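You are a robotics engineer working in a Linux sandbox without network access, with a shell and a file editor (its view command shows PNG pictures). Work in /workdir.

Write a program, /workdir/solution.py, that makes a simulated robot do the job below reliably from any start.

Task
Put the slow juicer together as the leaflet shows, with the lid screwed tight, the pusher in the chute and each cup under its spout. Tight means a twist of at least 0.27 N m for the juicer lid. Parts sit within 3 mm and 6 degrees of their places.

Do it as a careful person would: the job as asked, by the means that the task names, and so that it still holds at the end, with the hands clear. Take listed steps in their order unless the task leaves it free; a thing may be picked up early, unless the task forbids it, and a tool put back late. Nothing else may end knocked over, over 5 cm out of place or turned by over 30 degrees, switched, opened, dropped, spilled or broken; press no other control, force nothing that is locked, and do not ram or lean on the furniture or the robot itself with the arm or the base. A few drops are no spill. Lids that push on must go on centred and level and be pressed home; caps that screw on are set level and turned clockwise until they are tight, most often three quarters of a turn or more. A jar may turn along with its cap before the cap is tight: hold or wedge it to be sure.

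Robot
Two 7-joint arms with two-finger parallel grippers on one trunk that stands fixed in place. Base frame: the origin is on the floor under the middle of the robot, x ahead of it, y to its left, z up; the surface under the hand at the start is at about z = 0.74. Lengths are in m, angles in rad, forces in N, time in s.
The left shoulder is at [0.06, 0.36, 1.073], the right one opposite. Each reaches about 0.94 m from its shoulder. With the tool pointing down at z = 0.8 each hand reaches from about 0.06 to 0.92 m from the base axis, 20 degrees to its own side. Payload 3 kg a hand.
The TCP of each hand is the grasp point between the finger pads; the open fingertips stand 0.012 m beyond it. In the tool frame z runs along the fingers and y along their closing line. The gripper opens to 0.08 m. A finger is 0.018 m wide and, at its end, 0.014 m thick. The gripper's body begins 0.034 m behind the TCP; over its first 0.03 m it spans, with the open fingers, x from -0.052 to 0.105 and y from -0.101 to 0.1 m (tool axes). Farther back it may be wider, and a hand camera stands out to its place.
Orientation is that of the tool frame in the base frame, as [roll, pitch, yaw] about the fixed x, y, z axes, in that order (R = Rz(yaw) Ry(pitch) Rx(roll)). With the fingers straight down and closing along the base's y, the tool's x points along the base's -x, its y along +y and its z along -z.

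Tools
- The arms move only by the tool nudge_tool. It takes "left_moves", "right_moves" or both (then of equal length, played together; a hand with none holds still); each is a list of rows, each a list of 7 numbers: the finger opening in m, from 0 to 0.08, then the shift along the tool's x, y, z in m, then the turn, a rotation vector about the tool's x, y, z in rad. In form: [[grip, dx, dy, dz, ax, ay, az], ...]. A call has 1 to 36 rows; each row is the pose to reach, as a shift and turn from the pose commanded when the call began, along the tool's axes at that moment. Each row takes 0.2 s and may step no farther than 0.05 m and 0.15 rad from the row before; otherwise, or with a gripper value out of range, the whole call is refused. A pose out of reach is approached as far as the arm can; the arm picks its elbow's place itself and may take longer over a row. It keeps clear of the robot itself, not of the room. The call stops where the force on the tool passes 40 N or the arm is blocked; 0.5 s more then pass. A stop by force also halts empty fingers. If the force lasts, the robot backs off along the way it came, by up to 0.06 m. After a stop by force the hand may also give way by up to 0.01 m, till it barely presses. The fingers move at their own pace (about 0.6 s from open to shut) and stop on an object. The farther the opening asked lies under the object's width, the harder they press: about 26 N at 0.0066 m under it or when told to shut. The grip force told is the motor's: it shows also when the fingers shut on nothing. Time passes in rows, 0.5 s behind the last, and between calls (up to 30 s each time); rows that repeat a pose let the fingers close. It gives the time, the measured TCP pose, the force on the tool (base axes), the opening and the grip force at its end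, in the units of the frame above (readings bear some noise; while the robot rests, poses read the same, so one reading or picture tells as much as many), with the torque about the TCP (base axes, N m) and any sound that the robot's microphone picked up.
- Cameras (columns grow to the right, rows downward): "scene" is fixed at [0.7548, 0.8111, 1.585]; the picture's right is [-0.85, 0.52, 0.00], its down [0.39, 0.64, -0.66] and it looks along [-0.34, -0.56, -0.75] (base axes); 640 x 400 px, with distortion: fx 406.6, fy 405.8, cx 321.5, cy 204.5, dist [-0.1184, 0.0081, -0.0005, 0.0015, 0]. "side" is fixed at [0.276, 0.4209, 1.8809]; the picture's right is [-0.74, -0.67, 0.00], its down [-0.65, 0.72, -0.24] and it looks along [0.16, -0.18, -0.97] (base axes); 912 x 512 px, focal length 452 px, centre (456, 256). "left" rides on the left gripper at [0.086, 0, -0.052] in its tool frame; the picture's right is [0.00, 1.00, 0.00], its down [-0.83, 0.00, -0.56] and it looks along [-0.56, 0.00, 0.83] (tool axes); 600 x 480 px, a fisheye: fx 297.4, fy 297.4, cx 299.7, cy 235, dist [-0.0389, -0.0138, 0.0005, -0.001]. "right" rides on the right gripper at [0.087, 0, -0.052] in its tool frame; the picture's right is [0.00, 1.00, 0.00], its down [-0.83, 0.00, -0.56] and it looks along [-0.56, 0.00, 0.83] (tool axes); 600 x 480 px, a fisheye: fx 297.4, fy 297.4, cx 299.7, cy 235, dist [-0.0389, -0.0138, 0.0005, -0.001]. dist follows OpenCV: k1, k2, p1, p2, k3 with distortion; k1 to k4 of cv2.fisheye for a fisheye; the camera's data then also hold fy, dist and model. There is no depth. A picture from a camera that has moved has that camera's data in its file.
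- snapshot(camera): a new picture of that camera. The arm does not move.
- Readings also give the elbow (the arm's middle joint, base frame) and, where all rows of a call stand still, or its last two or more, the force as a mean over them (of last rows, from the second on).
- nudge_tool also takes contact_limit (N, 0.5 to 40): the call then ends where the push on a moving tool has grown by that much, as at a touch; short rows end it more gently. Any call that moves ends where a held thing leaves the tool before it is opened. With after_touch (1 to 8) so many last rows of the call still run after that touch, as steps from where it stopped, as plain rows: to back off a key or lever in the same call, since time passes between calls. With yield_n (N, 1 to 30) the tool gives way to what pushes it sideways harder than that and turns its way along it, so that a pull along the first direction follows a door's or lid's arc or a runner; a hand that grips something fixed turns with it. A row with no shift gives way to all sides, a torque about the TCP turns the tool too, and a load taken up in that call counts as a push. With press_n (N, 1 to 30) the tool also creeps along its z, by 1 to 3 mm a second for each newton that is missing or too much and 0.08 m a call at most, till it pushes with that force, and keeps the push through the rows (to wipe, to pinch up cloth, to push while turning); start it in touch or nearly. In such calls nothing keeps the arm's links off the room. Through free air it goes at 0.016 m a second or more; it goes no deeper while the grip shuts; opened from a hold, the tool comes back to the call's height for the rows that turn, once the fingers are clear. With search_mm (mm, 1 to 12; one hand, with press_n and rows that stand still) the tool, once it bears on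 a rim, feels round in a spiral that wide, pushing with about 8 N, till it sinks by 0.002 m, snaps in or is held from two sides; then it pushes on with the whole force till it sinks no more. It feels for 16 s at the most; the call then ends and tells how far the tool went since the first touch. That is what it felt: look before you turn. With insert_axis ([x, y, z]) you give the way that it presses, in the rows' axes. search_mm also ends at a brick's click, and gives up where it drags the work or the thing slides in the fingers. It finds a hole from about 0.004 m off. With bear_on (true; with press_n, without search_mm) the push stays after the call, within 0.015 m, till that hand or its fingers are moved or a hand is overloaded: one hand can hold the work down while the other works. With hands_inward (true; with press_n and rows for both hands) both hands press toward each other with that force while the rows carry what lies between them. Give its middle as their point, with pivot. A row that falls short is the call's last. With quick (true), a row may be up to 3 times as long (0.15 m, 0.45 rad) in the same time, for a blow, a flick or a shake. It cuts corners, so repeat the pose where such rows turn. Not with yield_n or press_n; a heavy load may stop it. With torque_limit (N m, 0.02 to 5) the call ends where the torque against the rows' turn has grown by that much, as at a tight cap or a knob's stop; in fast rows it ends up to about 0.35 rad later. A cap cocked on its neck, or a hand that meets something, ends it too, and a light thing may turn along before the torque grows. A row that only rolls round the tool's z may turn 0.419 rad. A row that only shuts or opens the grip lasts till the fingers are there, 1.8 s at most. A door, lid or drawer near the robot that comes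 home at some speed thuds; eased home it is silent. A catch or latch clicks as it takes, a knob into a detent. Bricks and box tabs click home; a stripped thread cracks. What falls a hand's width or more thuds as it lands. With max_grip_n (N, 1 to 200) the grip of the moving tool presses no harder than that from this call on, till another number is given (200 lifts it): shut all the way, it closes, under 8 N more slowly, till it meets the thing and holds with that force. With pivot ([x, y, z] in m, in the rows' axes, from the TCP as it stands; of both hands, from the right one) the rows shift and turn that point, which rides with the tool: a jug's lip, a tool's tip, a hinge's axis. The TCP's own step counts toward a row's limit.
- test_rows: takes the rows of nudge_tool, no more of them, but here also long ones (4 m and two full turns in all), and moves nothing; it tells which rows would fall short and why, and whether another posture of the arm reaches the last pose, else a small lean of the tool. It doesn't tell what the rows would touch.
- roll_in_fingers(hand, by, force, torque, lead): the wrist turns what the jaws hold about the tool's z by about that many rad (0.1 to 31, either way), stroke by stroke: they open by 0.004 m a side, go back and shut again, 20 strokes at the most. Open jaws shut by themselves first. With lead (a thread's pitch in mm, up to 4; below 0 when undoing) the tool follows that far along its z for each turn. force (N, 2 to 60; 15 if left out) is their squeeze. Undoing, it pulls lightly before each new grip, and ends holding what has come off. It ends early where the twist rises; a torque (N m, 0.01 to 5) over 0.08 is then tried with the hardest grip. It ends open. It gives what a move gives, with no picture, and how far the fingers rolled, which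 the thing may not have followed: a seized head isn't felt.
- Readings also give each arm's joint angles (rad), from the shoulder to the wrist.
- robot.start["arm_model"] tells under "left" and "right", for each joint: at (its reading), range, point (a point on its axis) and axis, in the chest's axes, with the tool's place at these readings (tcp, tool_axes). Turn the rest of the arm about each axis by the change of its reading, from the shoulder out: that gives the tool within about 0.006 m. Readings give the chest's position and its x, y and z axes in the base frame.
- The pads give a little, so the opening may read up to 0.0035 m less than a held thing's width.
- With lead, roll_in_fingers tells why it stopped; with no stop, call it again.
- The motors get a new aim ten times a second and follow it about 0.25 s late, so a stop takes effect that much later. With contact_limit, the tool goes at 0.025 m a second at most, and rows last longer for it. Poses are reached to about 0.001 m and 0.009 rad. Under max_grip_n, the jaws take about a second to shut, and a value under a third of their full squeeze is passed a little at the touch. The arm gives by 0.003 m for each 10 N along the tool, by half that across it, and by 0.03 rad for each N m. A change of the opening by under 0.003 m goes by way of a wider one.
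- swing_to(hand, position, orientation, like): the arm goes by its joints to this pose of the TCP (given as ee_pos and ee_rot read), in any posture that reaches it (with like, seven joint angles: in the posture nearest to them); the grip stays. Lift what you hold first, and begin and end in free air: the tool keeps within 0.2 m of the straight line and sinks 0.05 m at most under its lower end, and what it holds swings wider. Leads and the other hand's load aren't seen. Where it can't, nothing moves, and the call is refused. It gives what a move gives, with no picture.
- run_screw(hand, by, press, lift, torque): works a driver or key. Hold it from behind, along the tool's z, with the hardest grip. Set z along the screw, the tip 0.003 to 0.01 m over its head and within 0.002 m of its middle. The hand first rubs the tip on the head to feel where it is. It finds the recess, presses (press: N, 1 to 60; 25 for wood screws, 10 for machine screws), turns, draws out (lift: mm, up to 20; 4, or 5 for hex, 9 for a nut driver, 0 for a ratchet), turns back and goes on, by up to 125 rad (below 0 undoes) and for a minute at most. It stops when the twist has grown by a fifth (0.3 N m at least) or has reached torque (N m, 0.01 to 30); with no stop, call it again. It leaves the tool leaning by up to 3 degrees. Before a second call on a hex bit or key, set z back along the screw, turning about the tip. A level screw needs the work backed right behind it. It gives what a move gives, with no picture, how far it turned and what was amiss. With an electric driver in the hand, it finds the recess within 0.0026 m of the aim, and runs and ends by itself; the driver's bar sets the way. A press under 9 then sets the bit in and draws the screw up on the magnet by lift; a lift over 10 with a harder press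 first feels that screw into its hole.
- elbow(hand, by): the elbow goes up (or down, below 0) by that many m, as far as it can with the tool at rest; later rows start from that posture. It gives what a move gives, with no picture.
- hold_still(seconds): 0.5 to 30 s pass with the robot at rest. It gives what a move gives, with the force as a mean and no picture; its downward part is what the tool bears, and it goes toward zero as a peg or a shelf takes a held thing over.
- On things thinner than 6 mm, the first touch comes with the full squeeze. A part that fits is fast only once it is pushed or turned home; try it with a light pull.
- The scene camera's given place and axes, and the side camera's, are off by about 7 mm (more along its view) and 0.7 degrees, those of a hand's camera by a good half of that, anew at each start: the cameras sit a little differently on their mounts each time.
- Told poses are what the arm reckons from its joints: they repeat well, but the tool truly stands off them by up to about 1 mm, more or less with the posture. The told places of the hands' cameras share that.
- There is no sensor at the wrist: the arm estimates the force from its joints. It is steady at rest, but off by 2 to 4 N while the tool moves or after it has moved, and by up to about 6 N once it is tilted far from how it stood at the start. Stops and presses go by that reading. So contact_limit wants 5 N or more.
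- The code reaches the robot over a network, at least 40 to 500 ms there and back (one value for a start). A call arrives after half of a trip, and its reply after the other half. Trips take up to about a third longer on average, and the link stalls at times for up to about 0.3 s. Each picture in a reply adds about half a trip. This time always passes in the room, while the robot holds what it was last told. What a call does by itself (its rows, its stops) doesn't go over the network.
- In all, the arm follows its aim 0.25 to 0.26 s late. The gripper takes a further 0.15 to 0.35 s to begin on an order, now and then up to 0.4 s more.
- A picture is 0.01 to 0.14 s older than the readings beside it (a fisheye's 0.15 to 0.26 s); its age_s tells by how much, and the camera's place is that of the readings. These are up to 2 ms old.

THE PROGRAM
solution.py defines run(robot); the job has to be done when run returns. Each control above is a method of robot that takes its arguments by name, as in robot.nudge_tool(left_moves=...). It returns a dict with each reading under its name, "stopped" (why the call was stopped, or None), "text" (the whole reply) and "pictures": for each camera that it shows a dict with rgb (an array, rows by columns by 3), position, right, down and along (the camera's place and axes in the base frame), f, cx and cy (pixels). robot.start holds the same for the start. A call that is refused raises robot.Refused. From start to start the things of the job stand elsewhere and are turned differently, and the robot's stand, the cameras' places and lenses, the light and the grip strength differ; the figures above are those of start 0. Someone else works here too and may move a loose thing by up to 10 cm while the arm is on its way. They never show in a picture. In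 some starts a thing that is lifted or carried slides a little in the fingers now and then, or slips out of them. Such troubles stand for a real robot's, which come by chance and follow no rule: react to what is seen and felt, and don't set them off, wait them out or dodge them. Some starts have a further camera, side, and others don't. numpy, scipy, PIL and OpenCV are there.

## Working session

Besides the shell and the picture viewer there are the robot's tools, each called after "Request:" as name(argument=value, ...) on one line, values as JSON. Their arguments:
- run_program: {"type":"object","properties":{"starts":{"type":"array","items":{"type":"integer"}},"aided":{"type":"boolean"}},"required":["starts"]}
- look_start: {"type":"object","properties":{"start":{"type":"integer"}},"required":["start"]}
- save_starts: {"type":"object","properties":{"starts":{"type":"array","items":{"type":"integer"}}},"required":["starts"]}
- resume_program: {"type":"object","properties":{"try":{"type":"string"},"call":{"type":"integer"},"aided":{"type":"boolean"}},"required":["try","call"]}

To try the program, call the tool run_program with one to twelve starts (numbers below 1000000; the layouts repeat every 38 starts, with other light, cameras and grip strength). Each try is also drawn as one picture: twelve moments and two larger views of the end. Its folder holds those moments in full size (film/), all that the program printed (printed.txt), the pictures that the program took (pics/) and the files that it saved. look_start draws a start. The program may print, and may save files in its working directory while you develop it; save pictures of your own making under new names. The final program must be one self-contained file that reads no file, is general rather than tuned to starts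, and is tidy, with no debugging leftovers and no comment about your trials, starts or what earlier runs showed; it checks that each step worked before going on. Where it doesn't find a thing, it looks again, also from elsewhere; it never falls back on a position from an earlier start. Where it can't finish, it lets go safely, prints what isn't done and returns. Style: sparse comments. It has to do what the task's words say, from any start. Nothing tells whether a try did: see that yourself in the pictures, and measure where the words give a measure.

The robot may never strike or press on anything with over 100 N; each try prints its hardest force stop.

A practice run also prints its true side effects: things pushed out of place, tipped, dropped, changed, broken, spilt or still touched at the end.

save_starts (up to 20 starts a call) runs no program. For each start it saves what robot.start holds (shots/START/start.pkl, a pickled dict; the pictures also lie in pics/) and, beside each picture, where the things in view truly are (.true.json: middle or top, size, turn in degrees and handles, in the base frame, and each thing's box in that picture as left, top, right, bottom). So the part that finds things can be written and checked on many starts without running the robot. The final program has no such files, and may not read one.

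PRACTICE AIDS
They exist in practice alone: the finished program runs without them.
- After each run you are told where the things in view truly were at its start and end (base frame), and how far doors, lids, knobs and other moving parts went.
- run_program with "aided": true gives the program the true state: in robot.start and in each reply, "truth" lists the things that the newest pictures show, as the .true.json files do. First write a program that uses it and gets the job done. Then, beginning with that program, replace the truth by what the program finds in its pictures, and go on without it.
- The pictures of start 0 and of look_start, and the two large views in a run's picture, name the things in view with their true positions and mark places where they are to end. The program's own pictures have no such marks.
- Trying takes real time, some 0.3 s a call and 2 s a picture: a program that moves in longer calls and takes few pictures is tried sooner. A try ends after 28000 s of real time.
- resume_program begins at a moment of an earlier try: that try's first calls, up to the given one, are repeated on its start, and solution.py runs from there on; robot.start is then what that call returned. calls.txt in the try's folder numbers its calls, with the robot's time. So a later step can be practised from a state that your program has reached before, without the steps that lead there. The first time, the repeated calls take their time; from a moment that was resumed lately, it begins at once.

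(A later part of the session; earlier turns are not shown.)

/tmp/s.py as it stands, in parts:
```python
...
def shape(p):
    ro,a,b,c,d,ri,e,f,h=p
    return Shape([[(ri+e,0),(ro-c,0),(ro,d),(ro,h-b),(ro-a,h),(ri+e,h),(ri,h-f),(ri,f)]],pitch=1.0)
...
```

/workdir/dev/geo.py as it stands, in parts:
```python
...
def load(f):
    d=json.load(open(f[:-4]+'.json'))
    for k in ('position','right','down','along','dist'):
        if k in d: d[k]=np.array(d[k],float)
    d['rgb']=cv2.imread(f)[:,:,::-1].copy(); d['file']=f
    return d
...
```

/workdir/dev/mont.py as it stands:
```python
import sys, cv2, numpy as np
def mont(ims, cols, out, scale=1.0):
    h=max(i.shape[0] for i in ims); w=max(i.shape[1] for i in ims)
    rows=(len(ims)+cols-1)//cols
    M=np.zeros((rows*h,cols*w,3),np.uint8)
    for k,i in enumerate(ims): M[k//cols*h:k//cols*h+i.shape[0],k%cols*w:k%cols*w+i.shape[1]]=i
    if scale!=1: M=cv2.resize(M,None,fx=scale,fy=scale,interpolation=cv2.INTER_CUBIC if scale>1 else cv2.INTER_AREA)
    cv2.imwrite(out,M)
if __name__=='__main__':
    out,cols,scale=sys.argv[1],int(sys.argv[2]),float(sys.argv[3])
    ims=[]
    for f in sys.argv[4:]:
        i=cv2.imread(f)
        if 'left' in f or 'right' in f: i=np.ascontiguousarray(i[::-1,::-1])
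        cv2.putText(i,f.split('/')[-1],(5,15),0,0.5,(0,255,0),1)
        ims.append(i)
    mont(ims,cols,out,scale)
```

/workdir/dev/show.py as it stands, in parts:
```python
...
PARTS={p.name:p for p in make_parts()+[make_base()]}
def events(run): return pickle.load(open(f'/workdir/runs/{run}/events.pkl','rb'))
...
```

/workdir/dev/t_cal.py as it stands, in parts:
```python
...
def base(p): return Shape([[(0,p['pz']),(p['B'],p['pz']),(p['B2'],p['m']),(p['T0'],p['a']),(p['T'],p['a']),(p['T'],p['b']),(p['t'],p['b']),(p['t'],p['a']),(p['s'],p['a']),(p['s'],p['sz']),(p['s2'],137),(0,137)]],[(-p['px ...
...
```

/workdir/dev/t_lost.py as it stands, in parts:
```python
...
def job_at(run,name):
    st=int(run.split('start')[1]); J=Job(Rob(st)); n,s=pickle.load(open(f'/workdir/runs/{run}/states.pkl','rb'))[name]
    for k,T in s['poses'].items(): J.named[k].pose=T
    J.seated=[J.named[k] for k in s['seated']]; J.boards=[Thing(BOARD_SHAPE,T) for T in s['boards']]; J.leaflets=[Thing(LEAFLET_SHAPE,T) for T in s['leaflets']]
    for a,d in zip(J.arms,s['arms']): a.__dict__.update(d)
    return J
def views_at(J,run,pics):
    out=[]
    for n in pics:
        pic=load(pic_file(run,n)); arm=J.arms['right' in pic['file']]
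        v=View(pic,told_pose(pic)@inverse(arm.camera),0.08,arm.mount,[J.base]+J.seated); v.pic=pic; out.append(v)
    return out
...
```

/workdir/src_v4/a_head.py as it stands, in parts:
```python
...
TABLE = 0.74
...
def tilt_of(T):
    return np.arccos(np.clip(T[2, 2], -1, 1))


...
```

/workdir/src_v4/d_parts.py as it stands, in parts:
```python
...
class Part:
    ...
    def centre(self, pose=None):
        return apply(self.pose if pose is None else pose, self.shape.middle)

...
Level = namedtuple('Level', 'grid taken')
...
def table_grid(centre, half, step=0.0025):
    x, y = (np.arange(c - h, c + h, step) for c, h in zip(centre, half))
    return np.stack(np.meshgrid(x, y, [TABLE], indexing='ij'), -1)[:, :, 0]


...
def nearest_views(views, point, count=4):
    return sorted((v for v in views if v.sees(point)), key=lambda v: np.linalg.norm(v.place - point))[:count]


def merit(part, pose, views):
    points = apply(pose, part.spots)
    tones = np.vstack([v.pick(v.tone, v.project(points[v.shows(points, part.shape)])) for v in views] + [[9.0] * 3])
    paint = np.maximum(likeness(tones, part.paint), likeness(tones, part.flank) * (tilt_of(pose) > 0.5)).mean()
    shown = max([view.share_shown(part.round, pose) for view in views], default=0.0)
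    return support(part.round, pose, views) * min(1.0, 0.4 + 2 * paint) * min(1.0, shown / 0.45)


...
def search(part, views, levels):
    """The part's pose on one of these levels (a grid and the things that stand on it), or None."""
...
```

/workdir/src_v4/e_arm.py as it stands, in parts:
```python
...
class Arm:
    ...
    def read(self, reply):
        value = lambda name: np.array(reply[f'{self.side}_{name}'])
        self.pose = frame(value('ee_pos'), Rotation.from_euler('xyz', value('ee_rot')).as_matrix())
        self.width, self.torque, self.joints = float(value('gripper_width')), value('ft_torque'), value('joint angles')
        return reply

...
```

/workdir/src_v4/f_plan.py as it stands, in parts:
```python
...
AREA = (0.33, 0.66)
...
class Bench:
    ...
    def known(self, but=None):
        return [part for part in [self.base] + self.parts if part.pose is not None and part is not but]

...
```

```bash
cd /workdir && sed -n '/DROP cage/,$p' runs/020_start49/log.txt | sed 's/  */ /g' | cut -c1-190 | head -40; echo; sed -n '/DROP cage/,$p' runs/020_start54/log.txt | sed 's/  */ /g' | cut -c1-190 | head -30; echo;  sed -n '/DROP cage/,$p' runs/020_start51/log.txt | sed 's/  */ /g' | cut -c1-190 | head -30; cat dev/t_lost.py dev/show.py dev/pics.py
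```

```text
205 330 DROP cage p[565.8 -0.5 187.9] t0.0 y0
207 338 TROUBLE in carry the cage slipped out of the fingers sup 0.72
221 362 refresh cage True p[560.5 8. 150.4] t32.9 y95 | err[ 1. -0. -1.] true t33 y-89.0
221 362 seen cage p[560.5 8. 150.4] t32.9 y95 | err[ 1. -0. -1.] true t33 y-89.0 merit [0.49, 0.62]
221 362 ===== juice cup
233 412 refresh juice cup True p[566.2 91.7 7.6] t0.3 y-93 | err[ 1. -0. -0.] true t0 y28.0
233 412 refresh cage False p[560.5 8. 150.4] t32.9 y95 | err[ 1. -0. -1.] true t33 y-89.0
233 412 seen juice cup p[566.2 91.7 7.6] t0.3 y-93 | err[ 1. -0. -0.] true t0 y28.0 merit [0.69, 0.59]
233 412 target [566.7 92.3] base [566.7 -0.7]
233 412 ===== pulp cup
250 451 refresh pulp cup True p[565.9 -92.8 7.3] t0.3 y-88 | err[ 1. -1. -1.] true t0 y111.0
250 451 seen pulp cup p[565.9 -92.8 7.3] t0.3 y-88 | err[ 1. -1. -1.] true t0 y111.0 merit [0.63, 0.68]
250 451 target [565.9 -93. ] base [565.9 -0. ]
250 451 ===== cage
256 461 refresh cage False p[560.5 8. 150.4] t32.9 y95 | err[ 1. -0. -1.] true t33 y-89.0
358 626 TROUBLE in inspect the cage was not found sup 0.08
365 646 END real 951 cpu 135

272 468 DROP cage p[465.6 -0.4 188.1] t0.0 y0
274 475 TROUBLE in carry the cage slipped out of the fingers sup 0.71
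289 500 refresh cage True p[469.3 12.4 154.5] t41.0 y2 | err[ 1. -1. -0.] true t41 y-1.0
289 500 seen cage p[469.3 12.4 154.5] t41.1 y2 | err[ 1. -1. -0.] true t41 y-1.0 merit [0.62, 0.58]
289 500 ===== juice cup
303 540 refresh juice cup True p[465.2 92. 8.3] t0.9 y-95 | err[ 0. -1. 0.] true t0 y-121.0
303 540 seen juice cup p[465.2 92. 8.3] t0.9 y-95 | err[ 0. -1. 0.] true t0 y-121.0 merit [0.68, 0.52]
303 540 target [466.5 92.8] base [466.6 -0.2]
303 540 ===== pulp cup
319 568 refresh pulp cup True p[465.8 -93.9 7.8] t0.7 y-93 | err[ 1. -1. -0.] true t0 y53.0
319 568 seen pulp cup p[465.8 -93.9 7.8] t0.7 y-93 | err[ 1. -1. -0.] true t0 y53.0 merit [0.62, 0.69]
319 568 target [466. -93.2] base [466.1 -0.2]
319 568 ===== cage
325 580 refresh cage False p[469.3 12.4 154.5] t41.1 y2 | err[ 1. -1. -0.] true t41 y-1.0
431 766 TROUBLE in inspect the cage was not found sup 0.06
438 786 END real 1097 cpu 130

235 450 DROP cage p[506.2 24.2 185.8] t0.7 y5
237 459 TROUBLE in carry the cage slipped out of the fingers sup 0.69
254 490 refresh cage False p[516. -48.9 158. ] t0.0 y-90 | err[ -34. -157. 138.] true t79 y166.0
362 740 TROUBLE in inspect the cage was not found sup 0.12
369 780 END real 1084 cpu 164
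"""t_lost.py RUN PART x y pic pic ... : refresh offline"""
from show import *
exec(src('e','f','g'))
class Rob:
    Refused=KeyError
    def __init__(s,st): s.start=pickle.load(open(f'/workdir/shots/{st%38}/start.pkl','rb'))
def job_at(run,name):
    st=int(run.split('start')[1]); J=Job(Rob(st)); n,s=pickle.load(open(f'/workdir/runs/{run}/states.pkl','rb'))[name]
    for k,T in s['poses'].items(): J.named[k].pose=T
    J.seated=[J.named[k] for k in s['seated']]; J.boards=[Thing(BOARD_SHAPE,T) for T in s['boards']]; J.leaflets=[Thing(LEAFLET_SHAPE,T) for T in s['leaflets']]
    for a,d in zip(J.arms,s['arms']): a.__dict__.update(d)
    return J
def views_at(J,run,pics):
    out=[]
    for n in pics:
        pic=load(pic_file(run,n)); arm=J.arms['right' in pic['file']]
        v=View(pic,told_pose(pic)@inverse(arm.camera),0.08,arm.mount,[J.base]+J.seated); v.pic=pic; out.append(v)
    return out
if __name__=='__main__':
    run,name=sys.argv[1:3]; J=job_at(run,name); p=J.named[name]; p.pose=frame([float(sys.argv[3])/1000,float(sys.argv[4])/1000,TABLE]); p.fell=True
    vs=views_at(J,run,map(int,sys.argv[5:])); t0=time.time(); r=J.refresh(p,vs)
    print(r,vec(p.pose),np.degrees(tilt_of(p.pose)),merit(p,p.pose,vs),time.time()-t0)
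    mont([overlay(v,[(p.shape,p.pose)],size=400,pad=40) for v in vs],2,'/workdir/v/a.png')
"""show.py RUN kind name|pic... -> v/a.png"""
from util import *
exec(src('d'))
PARTS={p.name:p for p in make_parts()+[make_base()]}
def events(run): return pickle.load(open(f'/workdir/runs/{run}/events.pkl','rb'))
def pic_file(run,n):
    calls=[int(l.split()[0]) for l in open(f'/workdir/runs/{run}/calls.txt') if 'snapshot' in l]
    files=sorted((f for f in glob.glob(f'/workdir/runs/{run}/pics/*.png') if not f.split('/')[-1].startswith('000')),key=lambda f:int(f.split('/')[-1].split('_')[0]))
    return dict(zip(calls[::-1],files[::-1]))[n]
def view_of(run,e):
    pic=load(pic_file(run,e['pic'])); v=View(pic,e['tool'],e['opening'],e['mount']); v.pic=pic; return v
if __name__=='__main__':
    run=sys.argv[1]; ims=[]; seen=set()
    for e in events(run):
        if (str(e['pic']) in sys.argv[2:] or (e['kind'] in sys.argv[2:] and (e['name'] in sys.argv[2:] or len(sys.argv)==3))) and e['pic'] not in seen:
            seen.add(e['pic']); v=view_of(run,e); im=overlay(v,[(PARTS[e['name']].shape,e['pose'])],size=400,pad=25)
            cv2.putText(im,f"{e['pic']} {e['kind']}",(3,12),0,0.45,(255,255,0),1); ims.append(im)
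    mont(ims[:12],min(len(ims),3 if len(ims)<10 else 4),'/workdir/v/a.png')
"""pics.py RUN call call ... -> v/a.png"""
from show import *
ims=[]
for a in sys.argv[1:]:
    if 'start' in a: run=a; continue
    im=cv2.imread(pic_file(run,int(a)))[::-1,::-1].copy(); cv2.putText(im,f'{run} {a}',(3,14),0,0.5,(255,255,0),1); ims.append(im)
mont(ims,min(len(ims),3 if len(ims)>4 else 2),'/workdir/v/a.png')
```

```bash
cd /workdir/dev && grep -n snapshot ../runs/020_start51/calls.txt | awk '{print $1}' | sed 's/.*://' | tr '\n' ' '; python3 pics.py 020_start51 $(grep snapshot ../runs/020_start51/calls.txt | awk '$1>237 && $1<290 {print $1}' | head -6)
```

```text
5 10 13 16 19 23 26 29 36 39 42 48 51 54 57 60 63 72 79 81 83 86 94 98 101 109 111 113 115 118 126 129 132 140 143 145 147 150 161 165 171 178 196 199 202 209 211 213 216 225 228 231 251 254 263 269 272 280 286 289 297 302 306 314 320 326 334 340 343 351 357 362 
```

View /workdir/v/a.png

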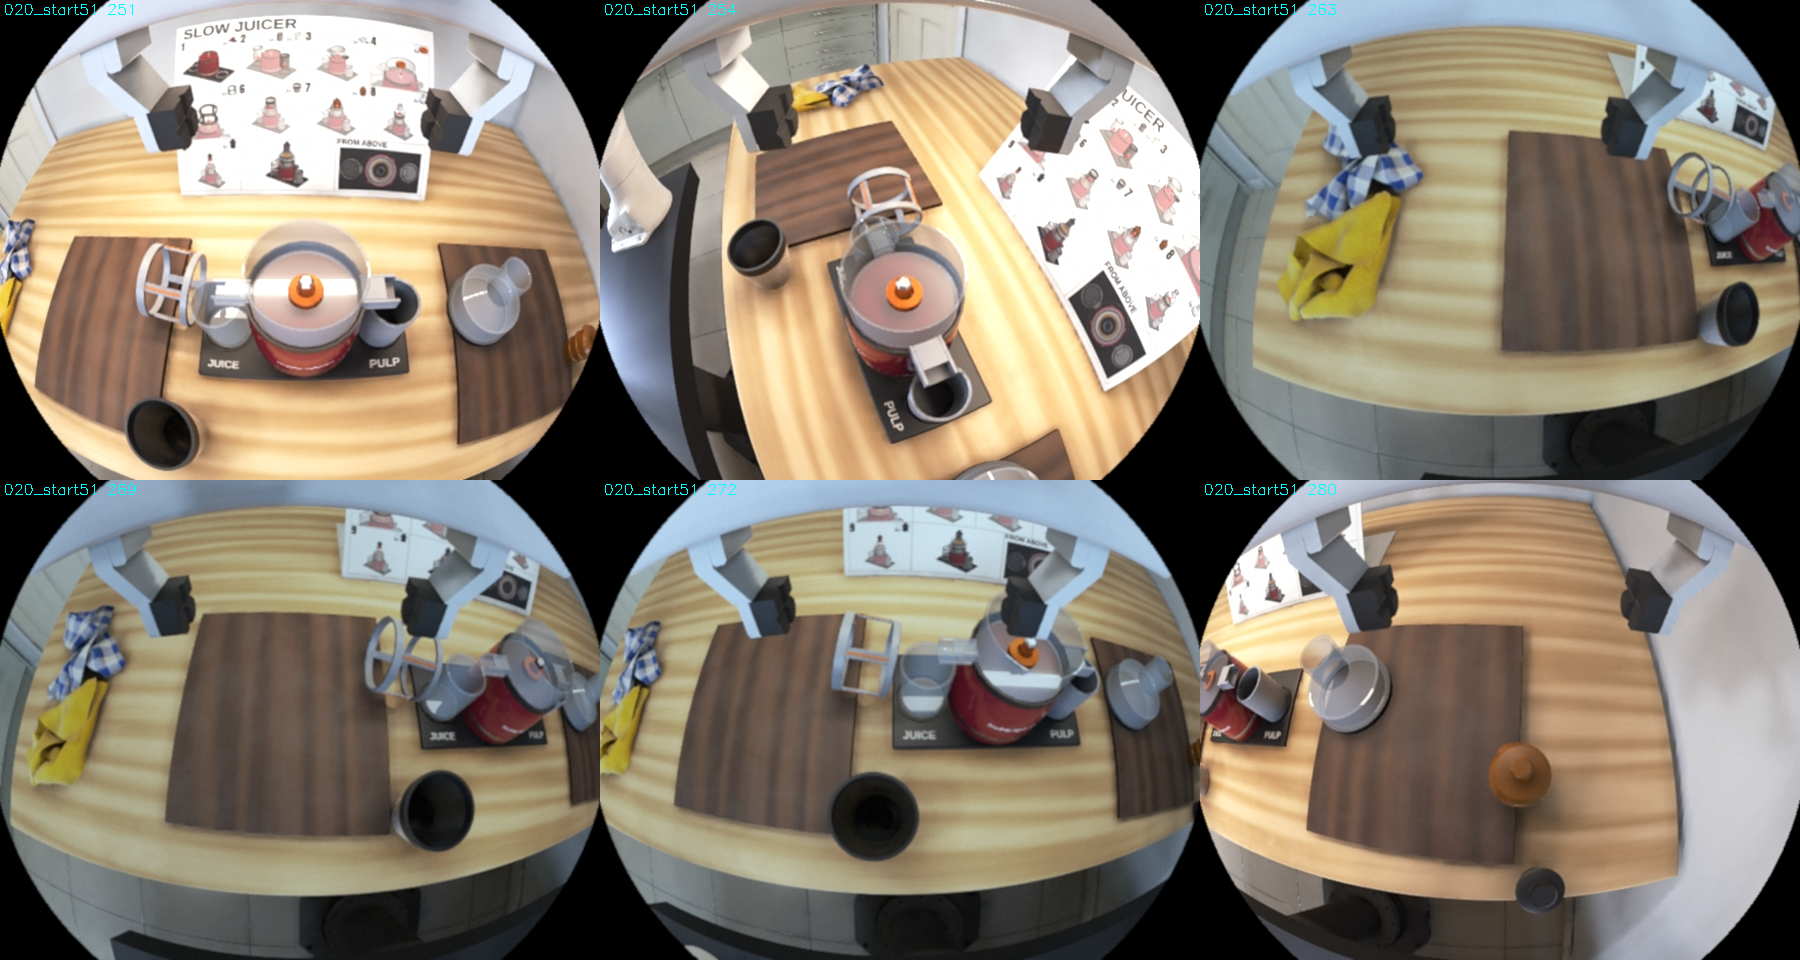

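```bash
cd /workdir/dev && cat t_fall.py util.py; cd ..; grep -H "refresh .* False" runs/01[4-9]*/log.txt runs/020*/log.txt | sed 's/  */ /g; s/runs.//; s/.log.txt//' | cut -c1-150
```

```text
from t_plan import *
TILT={'juice cup':89.3,'pulp cup':89.3,'bowl':90,'cage':90,'sieve':81,'auger':83,'lid':114,'pusher':82}
def fallen(J,p,rng,tilt):
    a,b=p.centre()[:2],J.seat_of(p)[:2,3]
    for _ in range(200):
        xy=a+(b-a)*rng.uniform(0,1)+rng.normal(0,0.05,2); h=rng.uniform(0,7)
        T=frame([*xy,0])@spin(h)@frame(R=turn([0,np.radians(tilt),0]))@spin(rng.uniform(0,7))@frame(-p.shape.middle); pts=apply(T,p.shape.creases[:,:3])
        on=[(np.abs(apply(inverse(B.pose),pts)[:,:2])<[.15,.13]).all(1).any() for B in J.boards]
        T=raised(T,TABLE+BOARD*any(on)-pts[:,2].min()); pts=apply(T,p.shape.creases[:,:3])
        if xy[0]>0.24 and min(J.gaps(pts,0.0,J.known(p)+J.leaflets)+[1])>0: return T
if __name__=='__main__':
  rng=np.random.default_rng(int(sys.argv[1])); names=sys.argv[3:]; res={n:[] for n in names}; t0=time.time()
  for k in range(int(sys.argv[2])):
    st=rng.integers(20); J=world(st)
    for p in J.parts:
        if p.name in names and p.pose is not None:
            p.pose=T=fallen(J,p,rng,TILT[p.name] if rng.uniform()<0.7 or p.name in ('auger','pusher') else 180); s=''; t1=time.time()
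            for _ in range(4 if T is not None else 0):
                P=J.plan(p,p.pose)
                if P is None: s+='X' if J.picks(p,p.pose) else 'N'; break
                s+='S' if P.seats else 'l' if tilt_of(P.goal)>1.1 else 'u'; p.pose=P.goal
                if 0.1<tilt_of(p.pose)<1.1: p.pose=frame([*p.centre()[:2],.74])@spin(yaw_of(p.pose))
                if P.seats: break
            if s[-1:] in 'XN' and T is not None: s+='(%d %.0f,%.0f t%.0f h%.0f)'%(st,*(1000*(p.centre(T)-J.base.pose[:3,3])[:2]),np.degrees(tilt_of(T)),np.degrees(np.arctan2(T[1,2],T[0,2])))
            res[p.name].append(s+('[%.0fs]'%(time.time()-t1))*(time.time()-t1>12))
        p.pose=J.seat_of(p); J.seated.append(p)
  for n in names: print(n,' '.join(res[n]))
  print('%.0fs'%(time.time()-t0))
import sys, glob, pickle, json, time
sys.path.insert(0,'/workdir/dev')
from geo import load, runpics
from mont import mont
def src(*names):
    return '\n'.join(open(f).read() for n in names for f in sorted(glob.glob(f'/workdir/src/{n}*.py')))
exec(src('a','b','c'))
# camera in the tool frame, from the start readings
def cam_in_tool(side,start):
    s=pickle.load(open(f'/workdir/shots/{start}/start.pkl','rb')); p=s['pictures'][side]
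    T=frame(s[side+'_ee_pos'],Rotation.from_euler('xyz',s[side+'_ee_rot']).as_matrix())
    return inverse(T)@frame(p['position'],np.array([p[k] for k in ('right','down','along')]).T)
def mkview(pic,start,opening=0.08,mount=np.eye(4)):
    side='left' if 'left' in pic['file'] else 'right'
    told=frame(pic['position'],np.array([pic[k] for k in ('right','down','along')]).T)
    v=View(pic,told@inverse(cam_in_tool(side,start)),opening,mount); v.pic=pic; v.side=side
    return v
def overlay(v,items,size=470,pad=10,whole=False):
    es=[(v.project(apply(T,e[0])),e[2]) for S,T in items for e in [v.edges(S,T)]]
    uv=np.vstack([e[0] for e in es]); w=np.concatenate([e[1] for e in es])
    if whole or len(uv)==0: lo=np.zeros(2); k=size/600; sz=(size,int(size*0.8))
    else: lo=uv.min(0)-pad; k=size/(uv.max(0)+pad-lo).max(); sz=(size,size)
    rgb=np.float32(v.pic['rgb'])*(0.6+0.4*v.free[...,None])
    im=cv2.warpAffine(rgb,np.array([[k,0,-k*lo[0]],[0,k,-k*lo[1]]]),sz,flags=cv2.INTER_CUBIC); im=(255*(np.clip(im,0,255)/255.)**0.75).astype(np.uint8)[:,:,::-1].copy()
    for u,ww in zip((uv-lo)*k,w): cv2.circle(im,(int(round(u[0]*8)),int(round(u[1]*8))),6,(0,255,0) if ww>0.5 else (255,120,0),-1,cv2.LINE_AA,3)
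    return np.ascontiguousarray(im[::-1,::-1])
def vec(T): return np.round(np.r_[T[:3,3],turn_of(T[:3,:3])]*1000,1)
np.set_printoptions(suppress=True,linewidth=200,precision=3)
014_start0:313 541 refresh pusher False p[761.5 -5.7 15.6] t33.3 y-42 | err[274. 160. 10.] true t82 y-26.0
014_start0:358 616 refresh pusher False p[ 464.1 -131.3 0. ] t0.0 y0 | err[342. -4. 706.] true t82 y-97.0
014_start11:171 317 refresh pusher False p[ 601.4 -190.1 11.1] t0.0 y13 | err[-1. -1. 0.] true t0 y6.0
017_start10:104 189 refresh juice cup False p[500.9 43.5 0.9] t101.2 y4 | err[ 34. 110. -158.] true t39 y51.0
017_start10:186 333 refresh juice cup False p[159.2 472.7 78.5] t95.0 y24 | err[-273. 500. -76.] true t39 y51.0
017_start13:143 221 refresh bowl False p[506.1 35.1 0. ] t0.0 y0 | err[-80. -94. -35.] true t90 y-27.0
017_start13:313 527 refresh seal False p[487.3 -79.4 121.7] t67.4 y-12 | err[ 1. 0. -0.] true t113 y148.0
017_start2:381 632 refresh sieve False p[546.2 18.9 0. ] t0.0 y0 | err[ 5. -9. -6.] true t51 y-40.0
017_start2:410 678 refresh sieve False p[ 791.9 -180.8 19.1] t36.4 y-32 | err[ 273. -209. 6.] true t51 y-40.0
017_start7:261 506 refresh auger False p[ 532.6 -171.2 53.1] t91.5 y-31 | err[-18. 2. 10.] true t0 y-1.0
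017_start7:285 566 refresh auger False p[ 596.1 -166.6 20.8] t99.9 y-5 | err[ 38. 31. -28.] true t0 y-1.0
017_start7:486 1007 refresh sieve False p[467.8 -92.4 101. ] t10.0 y-91 | err[270. 45. 124.] true t130 y134.0
018_start10:100 184 refresh pulp cup False p[ 394.1 -149.6 0. ] t0.0 y0 | err[ 43. -52. 11.] true t90 y1.0
018_start10:143 290 refresh pulp cup False p[165.7 258.8 -38.9] t37.6 y55 | err[-202. 374. -36.] true t90 y1.0
018_start10:173 358 refresh pulp cup False p[ 477.9 -105.3 27.9] t92.0 y-10 | err[88. -8. -2.] true t90 y1.0
018_start10:205 437 refresh pulp cup False p[ 231.9 -268. -42.6] t74.5 y3 | err[-157. -170. -60.] true t90 y1.0
018_start18: 77 140 refresh juice cup False p[ 254. -269.2 30.3] t92.5 y-29 | err[-17. 292. 741.] true t90 y111.0
018_start18:135 252 refresh juice cup False p[529. -3. -14.2] t56.8 y-36 | err[219. 591. 719.] true t90 y111.0
019_start50:349 596 refresh pusher False p[ 492.9 -164.6 0. ] t0.0 y0 | err[-22. 65. 0.] true t82 y157.0
020_start39:373 642 refresh lid False p[614.5 -50.5 172.1] t0.0 y-90 | err[ 8876. -142. 61006.] true t161 y45.0
020_start44:404 692 refresh auger False p[665.2 51.9 186.1] t0.0 y-90 | err[296. 521. 936.] true t128 y14.0
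020_start47:296 552 refresh auger False p[ 405.9 -178.9 0. ] t0.0 y0 | err[-91. 53. 754.] true t83 y-160.0
020_start49:233 412 refresh cage False p[560.5 8. 150.4] t32.9 y95 | err[ 1. -0. -1.] true t33 y-89.0
020_start49:256 461 refresh cage False p[560.5 8. 150.4] t32.9 y95 | err[ 1. -0. -1.] true t33 y-89.0
020_start51:254 490 refresh cage False p[516. -48.9 158. ] t0.0 y-90 | err[ -34. -157. 138.] true t79 y166.0
020_start54:325 580 refresh cage False p[469.3 12.4 154.5] t41.1 y2 | err[ 1. -1. -0.] true t41 y-1.0
020_start55:210 338 refresh cage False p[563.8 -50.2 158. ] t0.0 y-90 | err[ 99. -1823. 898.] true t180 y-123.0
020_start57:171 301 refresh lid False p[ 579.5 -580.9 6.7] t6.9 y-11 | err[-14. 54. 6.] true t0 y-104.0
020_start57:231 410 refresh cage False p[463.7 -99.2 158.2] t0.0 y-90 | err[ 189. -120. 158.] true t180 y-162.0
020_start57:502 959 refresh auger False p[463.8 -98.9 186.2] t0.0 y-90 | err[192. 248. 200.] true t83 y-76.0
020_start57:577 1124 refresh auger False p[ 313.5 -339.6 22.3] t83.3 y49 | err[ 0. 1. -1.] true t83 y-76.0
020_start57:750 1449 refresh lid False p[ 438.9 -218.1 0. ] t0.0 y0 | err[ 71. 129. -1.] true t114 y169.0
```

```bash
cd /workdir && ls runs/020_start51/pics | head -8; ls runs/020_start51/pics | wc -l; sed -n '/DROP auger/,$p' runs/020_start57/log.txt | grep -v "target\|'press_n\|contact_limit': [68]" | sed 's/  */ /g' | cut -c1-170 | head -70
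```

```text
000_left.json
000_left.png
000_right.json
000_right.png
000_scene.json
000_scene.png
000_side.json
000_side.png
152
492 938 DROP auger p[ 417.3 -162.1 209. ] t0.1 y27
493 945 . heard: thud
494 947 TROUBLE in carry the auger slipped out of the fingers sup 0.54
502 959 refresh auger False p[463.8 -98.9 186.2] t0.0 y-90 | err[192. 248. 200.] true t83 y-76.0
549 1065 refresh auger True p[ 313.5 -339.6 22.3] t83.3 y43 | err[ 0. 1. -1.] true t83 y-76.0
549 1065 seen auger p[ 313.5 -339.6 22.3] t83.3 y49 | err[ 0. 1. -1.] true t83 y-76.0 merit [0.42, 0.38]
549 1065 ===== juice cup
559 1082 refresh juice cup True p[464. -6.6 8.7] t0.1 y-89 | err[-2. 0. 1.] true t0 y-51.0
559 1082 seen juice cup p[464. -6.6 8.7] t0.1 y-89 | err[-2. 0. 1.] true t0 y-51.0 merit [0.49, 0.52]
559 1082 ===== pulp cup
565 1100 refresh pulp cup True p[ 463.6 -191.4 7.4] t0.6 y-90 | err[-1. 1. -1.] true t0 y20.0
565 1100 seen pulp cup p[ 463.6 -191.4 7.4] t0.6 y-90 | err[-1. 1. -1.] true t0 y20.0 merit [0.59, 0.59]
565 1100 ===== auger
577 1124 refresh auger False p[ 313.5 -339.6 22.3] t83.3 y49 | err[ 0. 1. -1.] true t83 y-76.0
621 1194 refresh auger True p[ 313.6 -339.5 22.7] t83.4 y-23 | err[ 0. 1. -0.] true t83 y-76.0
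621 1194 seen auger p[ 313.6 -339.7 22.8] t83.4 y-27 | err[ 0. 1. -0.] true t83 y-76.0 merit [0.45, 0.34]
621 1194 plan ('6.2', 'left', 'p[ 274. -346. 32.] lean13 y9', 'RELAY p[ 335.7 -138.7 21.2] t83.4 y-36', 'p[ 295. -139. 31.] lean13 y-0')
626 1219 REFUSED swing_to it found no way there; nothing moved
627 1220 . elbow [ 0.92 0.87 0.43 1.28 -0.12 1.08 1.43] z156.1 F [1.2, 1.8, -3.0] T [-0.45, 0.28, 0.14] w 0.072 
632 1227 took auger p[ 313.5 -340.6 22.8] t83.4 y-27 pre 0.52 w 57.4 q [ 0.97 1.07 0.38 1.24 -0.14 0.92 1.41]
637 1236 gauge p[ 335.7 -138.8 45.9] t83.0 y-36 | err[0. 1. 0.] true t83 y-85.0 slid [-0.2 -0.1 0.2] [-0. 10. 10.] s0 0.52 max 0.55 k0 w 57.4
637 1236 put_down
658 1274 refresh auger True p[ 335.1 -137.7 20.9] t82.9 y-34 | err[-0. 1. -2.] true t83 y-84.0
658 1274 seen auger p[ 335.1 -137.7 21. ] t82.9 y-26 | err[-1. 1. -2.] true t83 y-84.0 merit [0.52, 0.53]
658 1274 plan ('4.9', 'right', 'p[ 258. -138. 30.] lean18 y3', 'RELAY p[ 293.9 -118.7 0. ] t0.0 y45', 'p[ 294. -119. 78.] lean83 y90')
665 1291 took auger p[ 336.8 -138.5 21.1] t82.9 y-26 pre 0.41 w 17.1 q [ 0.8 0.2 0.03 2.82 -0.61 0.4 1.38]
669 1298 gauge p[ 292.7 -118.5 25.3] t1.8 y46 | err[-0. -0. -2.] true t1 y20.0 slid [ 0.3 0.6 -1.7] [-0. 30. 6.] s0 0.55 max 0.55 k0 w 17.1
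669 1298 put_down
681 1320 refresh auger True p[ 293.8 -117.8 -0.3] t0.0 y49 | err[-1. 0. -0.] true t0 y20.0
681 1320 seen auger p[ 293.8 -117.8 -0.3] t0.0 y49 | err[-1. 0. -0.] true t0 y20.0 merit [0.48, 0.5]
681 1320 plan ('0.3', 'left', 'p[ 294. -118. 79.] lean0 y-23', 'seat', 'p[464. -99. 199.] lean0 y-90')
694 1346 took auger p[ 293.2 -117.8 -0.3] t0.0 y49 pre 0.60 w 17.1 q [ 1.08 0.4 0.03 2.28 -0.03 0.47 0.73]
698 1355 gauge p[462.3 -99.5 216.1] t1.2 y-18 | err[-0. 0. -1.] true t0 y-47.0 slid [-0.1 0. 0.4] [ 4. 6. -2.] s0 0.56 max 0.56 k0 w 17.1
700 1357 gauge p[463.7 -99.2 190.6] t1.3 y-18 | err[-1. 1. -0.] true t0 y-47.0 slid [-0.1 0.1 0.4] [ 5. 6. -3.] s0 0.56 max 0.56 k0 w 17.1
702 1358 gauge p[ 465. -100.9 191.4] t1.4 y-18 | err[-0. 0. -1.] true t1 y-47.0 slid [-0.1 0.1 0.4] [ 5. 6. -3.] s0 0.56 max 0.56 k0 w 17.1
704 1360 gauge p[ 463.7 -100.1 191. ] t1.8 y-18 | err[-1. 1. -1.] true t0 y-47.0 slid [-0.1 0.1 0.4] [ 5. 7. -4.] s0 0.57 max 0.57 k0 w 17.1
713 1374 gaugeN p[465.1 -98.7 118.6] t2.6 y-59 | err[-0. 0. -0.] true t1 y-88.0 slid [-0.2 -0. 0.5] [ 8. 33. -7.] s0 0.59 max 0.59 k0 w 17.1
713 1374 pressed True proud -1.0
716 1379 sits True p[464.5 -99.6 119.4] t0.9 y-59 | err[-0. 1. 0.] true t0 y-88.0 off seat [ 0.2 0.5 -0.2] s0 0.61 max 0.61 k0
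716 1379 ===== lid
727 1399 refresh lid True p[ 596. -640.2 -0.1] t0.0 y-5 | err[-1. 1. -0.] true t0 y-104.0
733 1411 refresh lid True p[ 596.1 -639.9 0. ] t0.0 y0 | err[-1. 1. 0.] true t0 y-104.0
733 1411 seen lid p[ 596.1 -639.9 0. ] t0.0 y0 | err[-1. 1. 0.] true t0 y-104.0 merit [0.52, 0.52]
733 1411 plan ('0.2', 'right', 'p[ 596. -640. 94.] lean0 y-72', 'seat', 'p[ 464. -100. 246.] lean0 y-144')
739 1422 took lid p[ 596.3 -639.7 -0. ] t0.0 y0 pre 0.49 w 44.8 q [-0.29 0.52 -0.19 2.01 0.17 0.62 0.65]
740 1423 DROP lid p[ 433.5 -231.4 209.3] t0.1 y-143
742 1434 TROUBLE in carry the lid slipped out of the fingers sup 0.49
750 1449 refresh lid False p[ 438.9 -218.1 0. ] t0.0 y0 | err[ 71. 129. -1.] true t114 y169.0
829 1615 refresh lid True p[ 390.4 -304.6 74.5] t114.2 y-34 | err[-1. 0. -1.] true t114 y169.0
829 1615 seen lid p[ 390.4 -304.6 74.5] t114.2 y-34 | err[-1. 0. -1.] true t114 y169.0 merit [0.5, 0.49]
829 1615 ===== pulp cup
838 1628 refresh pulp cup True p[ 463.4 -191.8 7.1] t1.0 y-90 | err[-1. 1. -1.] true t0 y20.0
838 1628 seen pulp cup p[ 463.4 -191.8 7.1] t1.0 y-90 | err[-1. 1. -1.] true t0 y20.0 merit [0.56, 0.54]
838 1628 ===== lid
847 1650 refresh lid True p[ 390.8 -304.8 74.4] t114.2 y-23 | err[-1. 0. -1.] true t114 y169.0
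847 1650 seen lid p[ 390.8 -304.7 74.2] t114.2 y-27 | err[-1. 0. -2.] true t114 y169.0 merit [0.49, 0.41]
847 1650 plan ('8.1', 'right', 'p[ 354. -373. 44.] lean42 y-118', 'RELAY p[ 312.7 -152.2 23.8] t25.8 y-124', 'p[ 286. -135. 101.] lean51 y131')
855 1670 took lid p[ 391.9 -305.3 74.6] t114.2 y-27 pre 0.45 w 44.0 q [-0.18 0.22 -0.12 2.78 1.2 0.81 0.62]
861 1684 TROUBLE in gauge the lid does not show in the fingers sup 0.07
862 1686 plan ('3.1', 'right', 'p[ 355. -374. 45.] lean42 y-118', 'RELAY p[ 312.7 -152.2 23.8] t25.8 y-124', 'p[ 286. -135. 101.] lean51 y131')
864 1692 put_down
875 1713 refresh lid True p[ 306. -145.8 -0.2] t0.0 y9 | err[-1. 0. -0.] true t0 y16.0
875 1713 seen lid p[ 306. -145.8 -0.2] t0.0 y9 | err[-1. 0. -0.] true t0 y16.0 merit [0.52, 0.55]
875 1713 plan ('0.6', 'left', 'p[ 306. -146. 94.] lean0 y-9', 'seat', 'p[464. -99. 246.] lean0 y54')
888 1743 took lid p[ 306.9 -145.8 -0.3] t0.0 y9 pre 0.57 w 44.8 q [ 1.09 0.43 0.02 2.17 -0.03 0.55 0.98]
892 1752 gauge p[462.5 -97.5 202.4] t1.4 y73 | err[-1. 1. 0.] true t1 y80.0 slid [0.9 0. 0. ] [ 3. -1. -6.] s0 0.54 max 0.55 k0 w 44.8
894 1754 gauge p[ 464.9 -100.4 176.5] t1.7 y73 | err[-1. 1. 0.] true t0 y80.0 slid [ 0.8 -0. 0. ] [ 2. -0. -7.] s0 0.56 max 0.56 k0 w 44.8
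896 1755 gauge p[ 463.8 -100.8 177.3] t1.5 y73 | err[-1. 0. 0.] true t0 y80.0 slid [ 0.8 -0. 0. ] [ 2. 0. -8.] s0 0.56 max 0.56 k0 w 44.8
898 1758 gaugeN p[ 464.4 -100. 151.6] t1.2 y73 | err[-1. 1. 1.] true t0 y80.0 slid [ 0.7 -0. 0. ] [ 1. -3. -8.] s0 0.60 max 0.60 k0 w 44.8
904 1782 pressed True proud -4.6
```

```bash
cd /workdir/dev && cat > t_cases.py <<'EOF'
"""collects fallen-part cases from the logs -> cases.pkl"""
from t_lost import *
import re, os
cases=[]
for log in sorted(glob.glob('/workdir/runs/0*/log.txt')):
    run=log.split('/')[-2]
    if int(run[:3])<12: continue
    L=open(log).read().split('\n'); snaps=[int(l.split()[0]) for l in open(f'/workdir/runs/{run}/calls.txt') if 'snapshot' in l]
    for i,l in enumerate(L):
        m=re.search(r'the ([a-z ]+) slipped',l)
        if not m: continue
        name=m[1]; got=None
        for l2 in L[i+1:]:
            if 'took' in l2: break
            r=re.search(r'^ *(\d+) +\d+ +(?:refresh|seen) '+name+r' (True |False )?p\[(.*?)\] t([\d.]+) y(\S+) \| err\[(.*?)\] true t(\d+)',l2)
            if r:
                n=int(r[1]); p=np.array(r[3].split(),float)/1000+[0,0,TABLE]; e=np.array(r[6].split(),float)/1000; c=None
                if float(r[4])==0: c=p+PARTS[name].shape.middle-e
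                else:
                    ev=[x for x in events(run) if x['kind']=='inspect' and x['name']==name and x['pic']==n]
                    if ev: c=PARTS[name].centre(ev[0]['pose'])-e
                if got is None: got=dict(run=run,name=name,n=n,tilt=int(r[7]),centre=None)
                if c is not None: got['centre']=c; break
        if got and got['centre'] is not None and 0.74<got['centre'][2]<0.82:
            k=snaps.index(got['n']); got['near']=snaps[k-1:k+1]; got['wide']=snaps[k+1:k+7] if 'False' in ''.join(x for x in L if x.startswith('%3d '%got['n']) and 'refresh '+name in x) else []
            cases.append(got); print(run,name,got['tilt'],np.round(got['centre'],3),got['near'],got['wide'])
pickle.dump(cases,open('cases.pkl','wb'))
EOF
python3 t_cases.py
```

```text
012_start1 auger 0 [ 0.438 -0.055  0.782] [478, 481] []
013_start18 bowl 0 [0.662 0.29  0.777] [122, 125] []
013_start18 auger 84 [ 0.731 -0.049  0.768] [246, 249] [255, 258, 261, 266, 269, 273]
013_start4 cage 0 [0.484 0.176 0.782] [252, 255] []
013_start9 bowl 0 [0.611 0.241 0.777] [119, 122] []
014_start0 pulp cup 15 [ 0.454 -0.337  0.784] [95, 98] []
014_start0 pusher 82 [ 0.469 -0.16   0.774] [300, 303] []
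014_start10 pulp cup 0 [ 0.295 -0.208  0.79 ] [94, 97] []
014_start11 seal 180 [0.448 0.002 0.745] [158, 161] []
014_start18 bowl 0 [0.663 0.291 0.777] [120, 123] []
014_start18 bowl 0 [0.666 0.293 0.777] [135, 138] []
014_start18 sieve 0 [0.47  0.214 0.789] [232, 235] []
014_start18 pusher 0 [ 0.426 -0.388  0.785] [331, 334] []
015_start10 juice cup 0 [0.576 0.005 0.779] [75, 78] []
015_start10 juice cup 90 [0.628 0.129 0.768] [97, 100] []
015_start13 juice cup 90 [ 0.403 -0.133  0.768] [77, 80] []
015_start13 pulp cup 0 [ 0.517 -0.144  0.787] [178, 181] []
015_start13 bowl 90 [0.618 0.054 0.79 ] [213, 217] []
015_start2 juice cup 8 [0.577 0.    0.79 ] [75, 78] []
015_start2 pulp cup 9 [ 0.607 -0.202  0.791] [130, 133] []
015_start2 bowl 151 [0.743 0.017 0.786] [180, 183] []
015_start7 juice cup 90 [ 0.342 -0.022  0.768] [77, 80] []
017_start13 juice cup 0 [0.492 0.046 0.791] [72, 75] []
017_start13 bowl 90 [0.586 0.129 0.801] [140, 143] [147, 150, 154, 159, 163, 166]
017_start2 bowl 0 [0.584 0.077 0.777] [129, 132] []
017_start2 seal 133 [ 0.582 -0.279  0.754] [200, 203] []
017_start2 cage 0 [0.616 0.081 0.782] [313, 316] []
017_start2 sieve 51 [0.541 0.028 0.784] [378, 381] [385, 388, 391, 397, 400, 404]
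017_start7 juice cup 21 [0.459 0.042 0.787] [78, 81] []Traceback (most recent call last):
  File "/workdir/dev/t_cases.py", line 25, in <module>
    k=snaps.index(got['n']); got['near']=snaps[k-1:k+1]; got['wide']=snaps[k+1:k+7] if 'False' in ''.join(x for x in L if x.startswith('%3d '%got['n']) and 'refresh '+name in x) else []
ValueError: 175 is not in list
```

```bash
cd /workdir/dev && sed -i "s/if got and got\['centre'\] is not None and/if got and got['n'] in snaps and got['centre'] is not None and/" t_cases.py && python3 t_cases.py | tail -22
cat > t_fallen.py <<'EOF'
"""t_fallen.py [k n]: search on the saved fallen-part cases"""
from t_lost import *
cases=pickle.load(open('cases.pkl','rb')); k,n=(map(int,sys.argv[1:3]) if len(sys.argv)>2 else (0,1))
only=sys.argv[3:] 
for i,c in enumerate(cases):
    if i%n!=k or (only and str(i) not in only): continue
    J=job_at(c['run'],c['name']); p=J.named[c['name']]; p.fell=True; out=''
    for kind in ('near','wide'):
        if not c[kind]: continue
        vs=views_at(J,c['run'],c[kind]); t0=time.time()
        if kind=='near':
            aim=vs[0].place+vs[0].pose[:3,2]*0.21
            grid=table_grid(aim[:2],(0.16,0.16)); inside=np.abs(c['centre'][:2]-aim[:2]).max()<0.16
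        else: grid=table_grid(J.base.pose[:2,3]+[0.04,0],AREA); inside=True
        if not inside: out+=' near:outside'; continue
        T=search(p,vs,[Level(grid,J.known(p))])
        if T is None: r='NONE'
        else:
            e=np.linalg.norm(p.centre(T)-c['centre'])*1000; near=nearest_views(vs,p.centre(T))
            r='%s e%.0f t%.0f m%.2f'%('ok' if e<6 else 'WRONG',e,np.degrees(tilt_of(T)),merit(p,T,near))
        out+=' %s:%s %.0fs'%(kind,r,time.time()-t0)
    print(i,c['run'],c['name'],c['tilt'],out,flush=True)
EOF
export OMP_NUM_THREADS=1 OPENBLAS_NUM_THREADS=1; (python3 t_fallen.py 0 2 > /tmp/f0.txt 2>&1 &  python3 t_fallen.py 1 2 > /tmp/f1.txt 2>&1; wait); sort -n /tmp/f0.txt /tmp/f1.txt | tee /tmp/f_old.txt
```

```text
015_start7 juice cup 90 [ 0.342 -0.022  0.768] [77, 80] []
017_start13 juice cup 0 [0.492 0.046 0.791] [72, 75] []
017_start13 bowl 90 [0.586 0.129 0.801] [140, 143] [147, 150, 154, 159, 163, 166]
017_start2 bowl 0 [0.584 0.077 0.777] [129, 132] []
017_start2 seal 133 [ 0.582 -0.279  0.754] [200, 203] []
017_start2 cage 0 [0.616 0.081 0.782] [313, 316] []
017_start2 sieve 51 [0.541 0.028 0.784] [378, 381] [385, 388, 391, 397, 400, 404]
017_start7 juice cup 21 [0.459 0.042 0.787] [78, 81] []
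018_start0 pulp cup 0 [ 0.45  -0.341  0.779] [96, 99] []
018_start0 lid 0 [ 0.512 -0.077  0.804] [295, 298] []
018_start1 bowl 0 [0.647 0.273 0.777] [147, 150] []
018_start10 pulp cup 90 [ 0.351 -0.098  0.768] [97, 100] [106, 110, 113, 119, 123, 126]
018_start3 cage 0 [0.484 0.386 0.782] [182, 185] []
019_start50 cage 0 [0.46  0.434 0.782] [203, 207] []
019_start50 pusher 82 [ 0.515 -0.23   0.774] [346, 349] [354, 360, 363, 371, 377, 380]
020_start39 cage 0 [0.511 0.132 0.782] [206, 210] []
020_start39 auger 83 [ 0.467 -0.513  0.768] [295, 298] []
020_start44 cage 169 [0.559 0.219 0.779] [220, 223] []
020_start47 cage 0 [0.392 0.305 0.782] [205, 208] []
020_start51 cage 79 [0.55  0.108 0.791] [251, 254] [263, 269, 272, 280, 286, 289]
020_start57 cage 180 [0.275 0.021 0.771] [228, 231] [240, 243, 249, 257, 263, 268]
020_start57 auger 83 [ 0.272 -0.347  0.768] [499, 502] [511, 514, 520, 528, 534, 539]
0 012_start1 auger 0  near:ok e5 t160 m0.55 12s
1 013_start18 bowl 0  near:ok e1 t0 m0.66 0s
2 013_start18 auger 84  near:ok e3 t83 m0.47 12s wide:ok e3 t84 m0.56 29s
3 013_start4 cage 0  near:ok e2 t0 m0.78 0s
4 013_start9 bowl 0  near:ok e1 t0 m0.56 7s
5 014_start0 pulp cup 15  near:ok e1 t15 m0.72 0s
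6 014_start0 pusher 82  near:outside
7 014_start10 pulp cup 0  near:ok e0 t0 m0.80 0s
8 014_start11 seal 180  near:ok e2 t0 m0.84 0s
9 014_start18 bowl 0  near:ok e1 t0 m0.67 0s
10 014_start18 bowl 0  near:ok e2 t0 m0.64 0s
11 014_start18 sieve 0  near:ok e1 t0 m0.70 0s
12 014_start18 pusher 0  near:ok e0 t0 m0.54 11s
13 015_start10 juice cup 0  near:ok e2 t0 m0.61 0s
14 015_start10 juice cup 90  near:outside
15 015_start13 juice cup 90  near:ok e2 t88 m0.63 6s
16 015_start13 pulp cup 0  near:ok e3 t0 m0.72 1s
17 015_start13 bowl 90  near:ok e2 t90 m0.45 9s
18 015_start2 juice cup 8  near:ok e1 t8 m0.77 1s
19 015_start2 pulp cup 9  near:ok e2 t172 m0.71 1s
20 015_start2 bowl 151  near:ok e4 t152 m0.52 9s
21 015_start7 juice cup 90  near:ok e3 t90 m0.68 1s
22 017_start13 juice cup 0  near:ok e1 t0 m0.67 1s
23 017_start13 bowl 90  near:ok e1 t91 m0.59 8s wide:NONE 8s
24 017_start2 bowl 0  near:ok e2 t0 m0.72 0s
25 017_start2 seal 133  near:ok e2 t47 m0.80 0s
26 017_start2 cage 0  near:ok e2 t0 m0.78 0s
27 017_start2 sieve 51  near:ok e2 t51 m0.66 9s wide:ok e2 t50 m0.67 15s
28 017_start7 juice cup 21  near:ok e2 t21 m0.61 0s
29 018_start0 pulp cup 0  near:ok e1 t0 m0.74 0s
30 018_start0 lid 0  near:ok e1 t0 m0.45 12s
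31 018_start1 bowl 0  near:ok e2 t0 m0.61 0s
32 018_start10 pulp cup 90  near:ok e1 t90 m0.74 1s wide:ok e1 t90 m0.84 2s
33 018_start3 cage 0  near:ok e2 t0 m0.76 0s
34 019_start50 cage 0  near:ok e3 t0 m0.75 0s
35 019_start50 pusher 82  near:NONE 13s wide:ok e2 t82 m0.60 31s
36 020_start39 cage 0  near:ok e1 t0 m0.75 0s
37 020_start39 auger 83  near:ok e1 t83 m0.50 8s
38 020_start44 cage 169  near:outside
39 020_start47 cage 0  near:ok e1 t0 m0.69 0s
40 020_start51 cage 79  near:NONE 19s wide:NONE 20s
41 020_start57 cage 180  near:outside wide:ok e1 t0 m0.62 1s
42 020_start57 auger 83  near:outside wide:ok e1 t83 m0.56 12s
```

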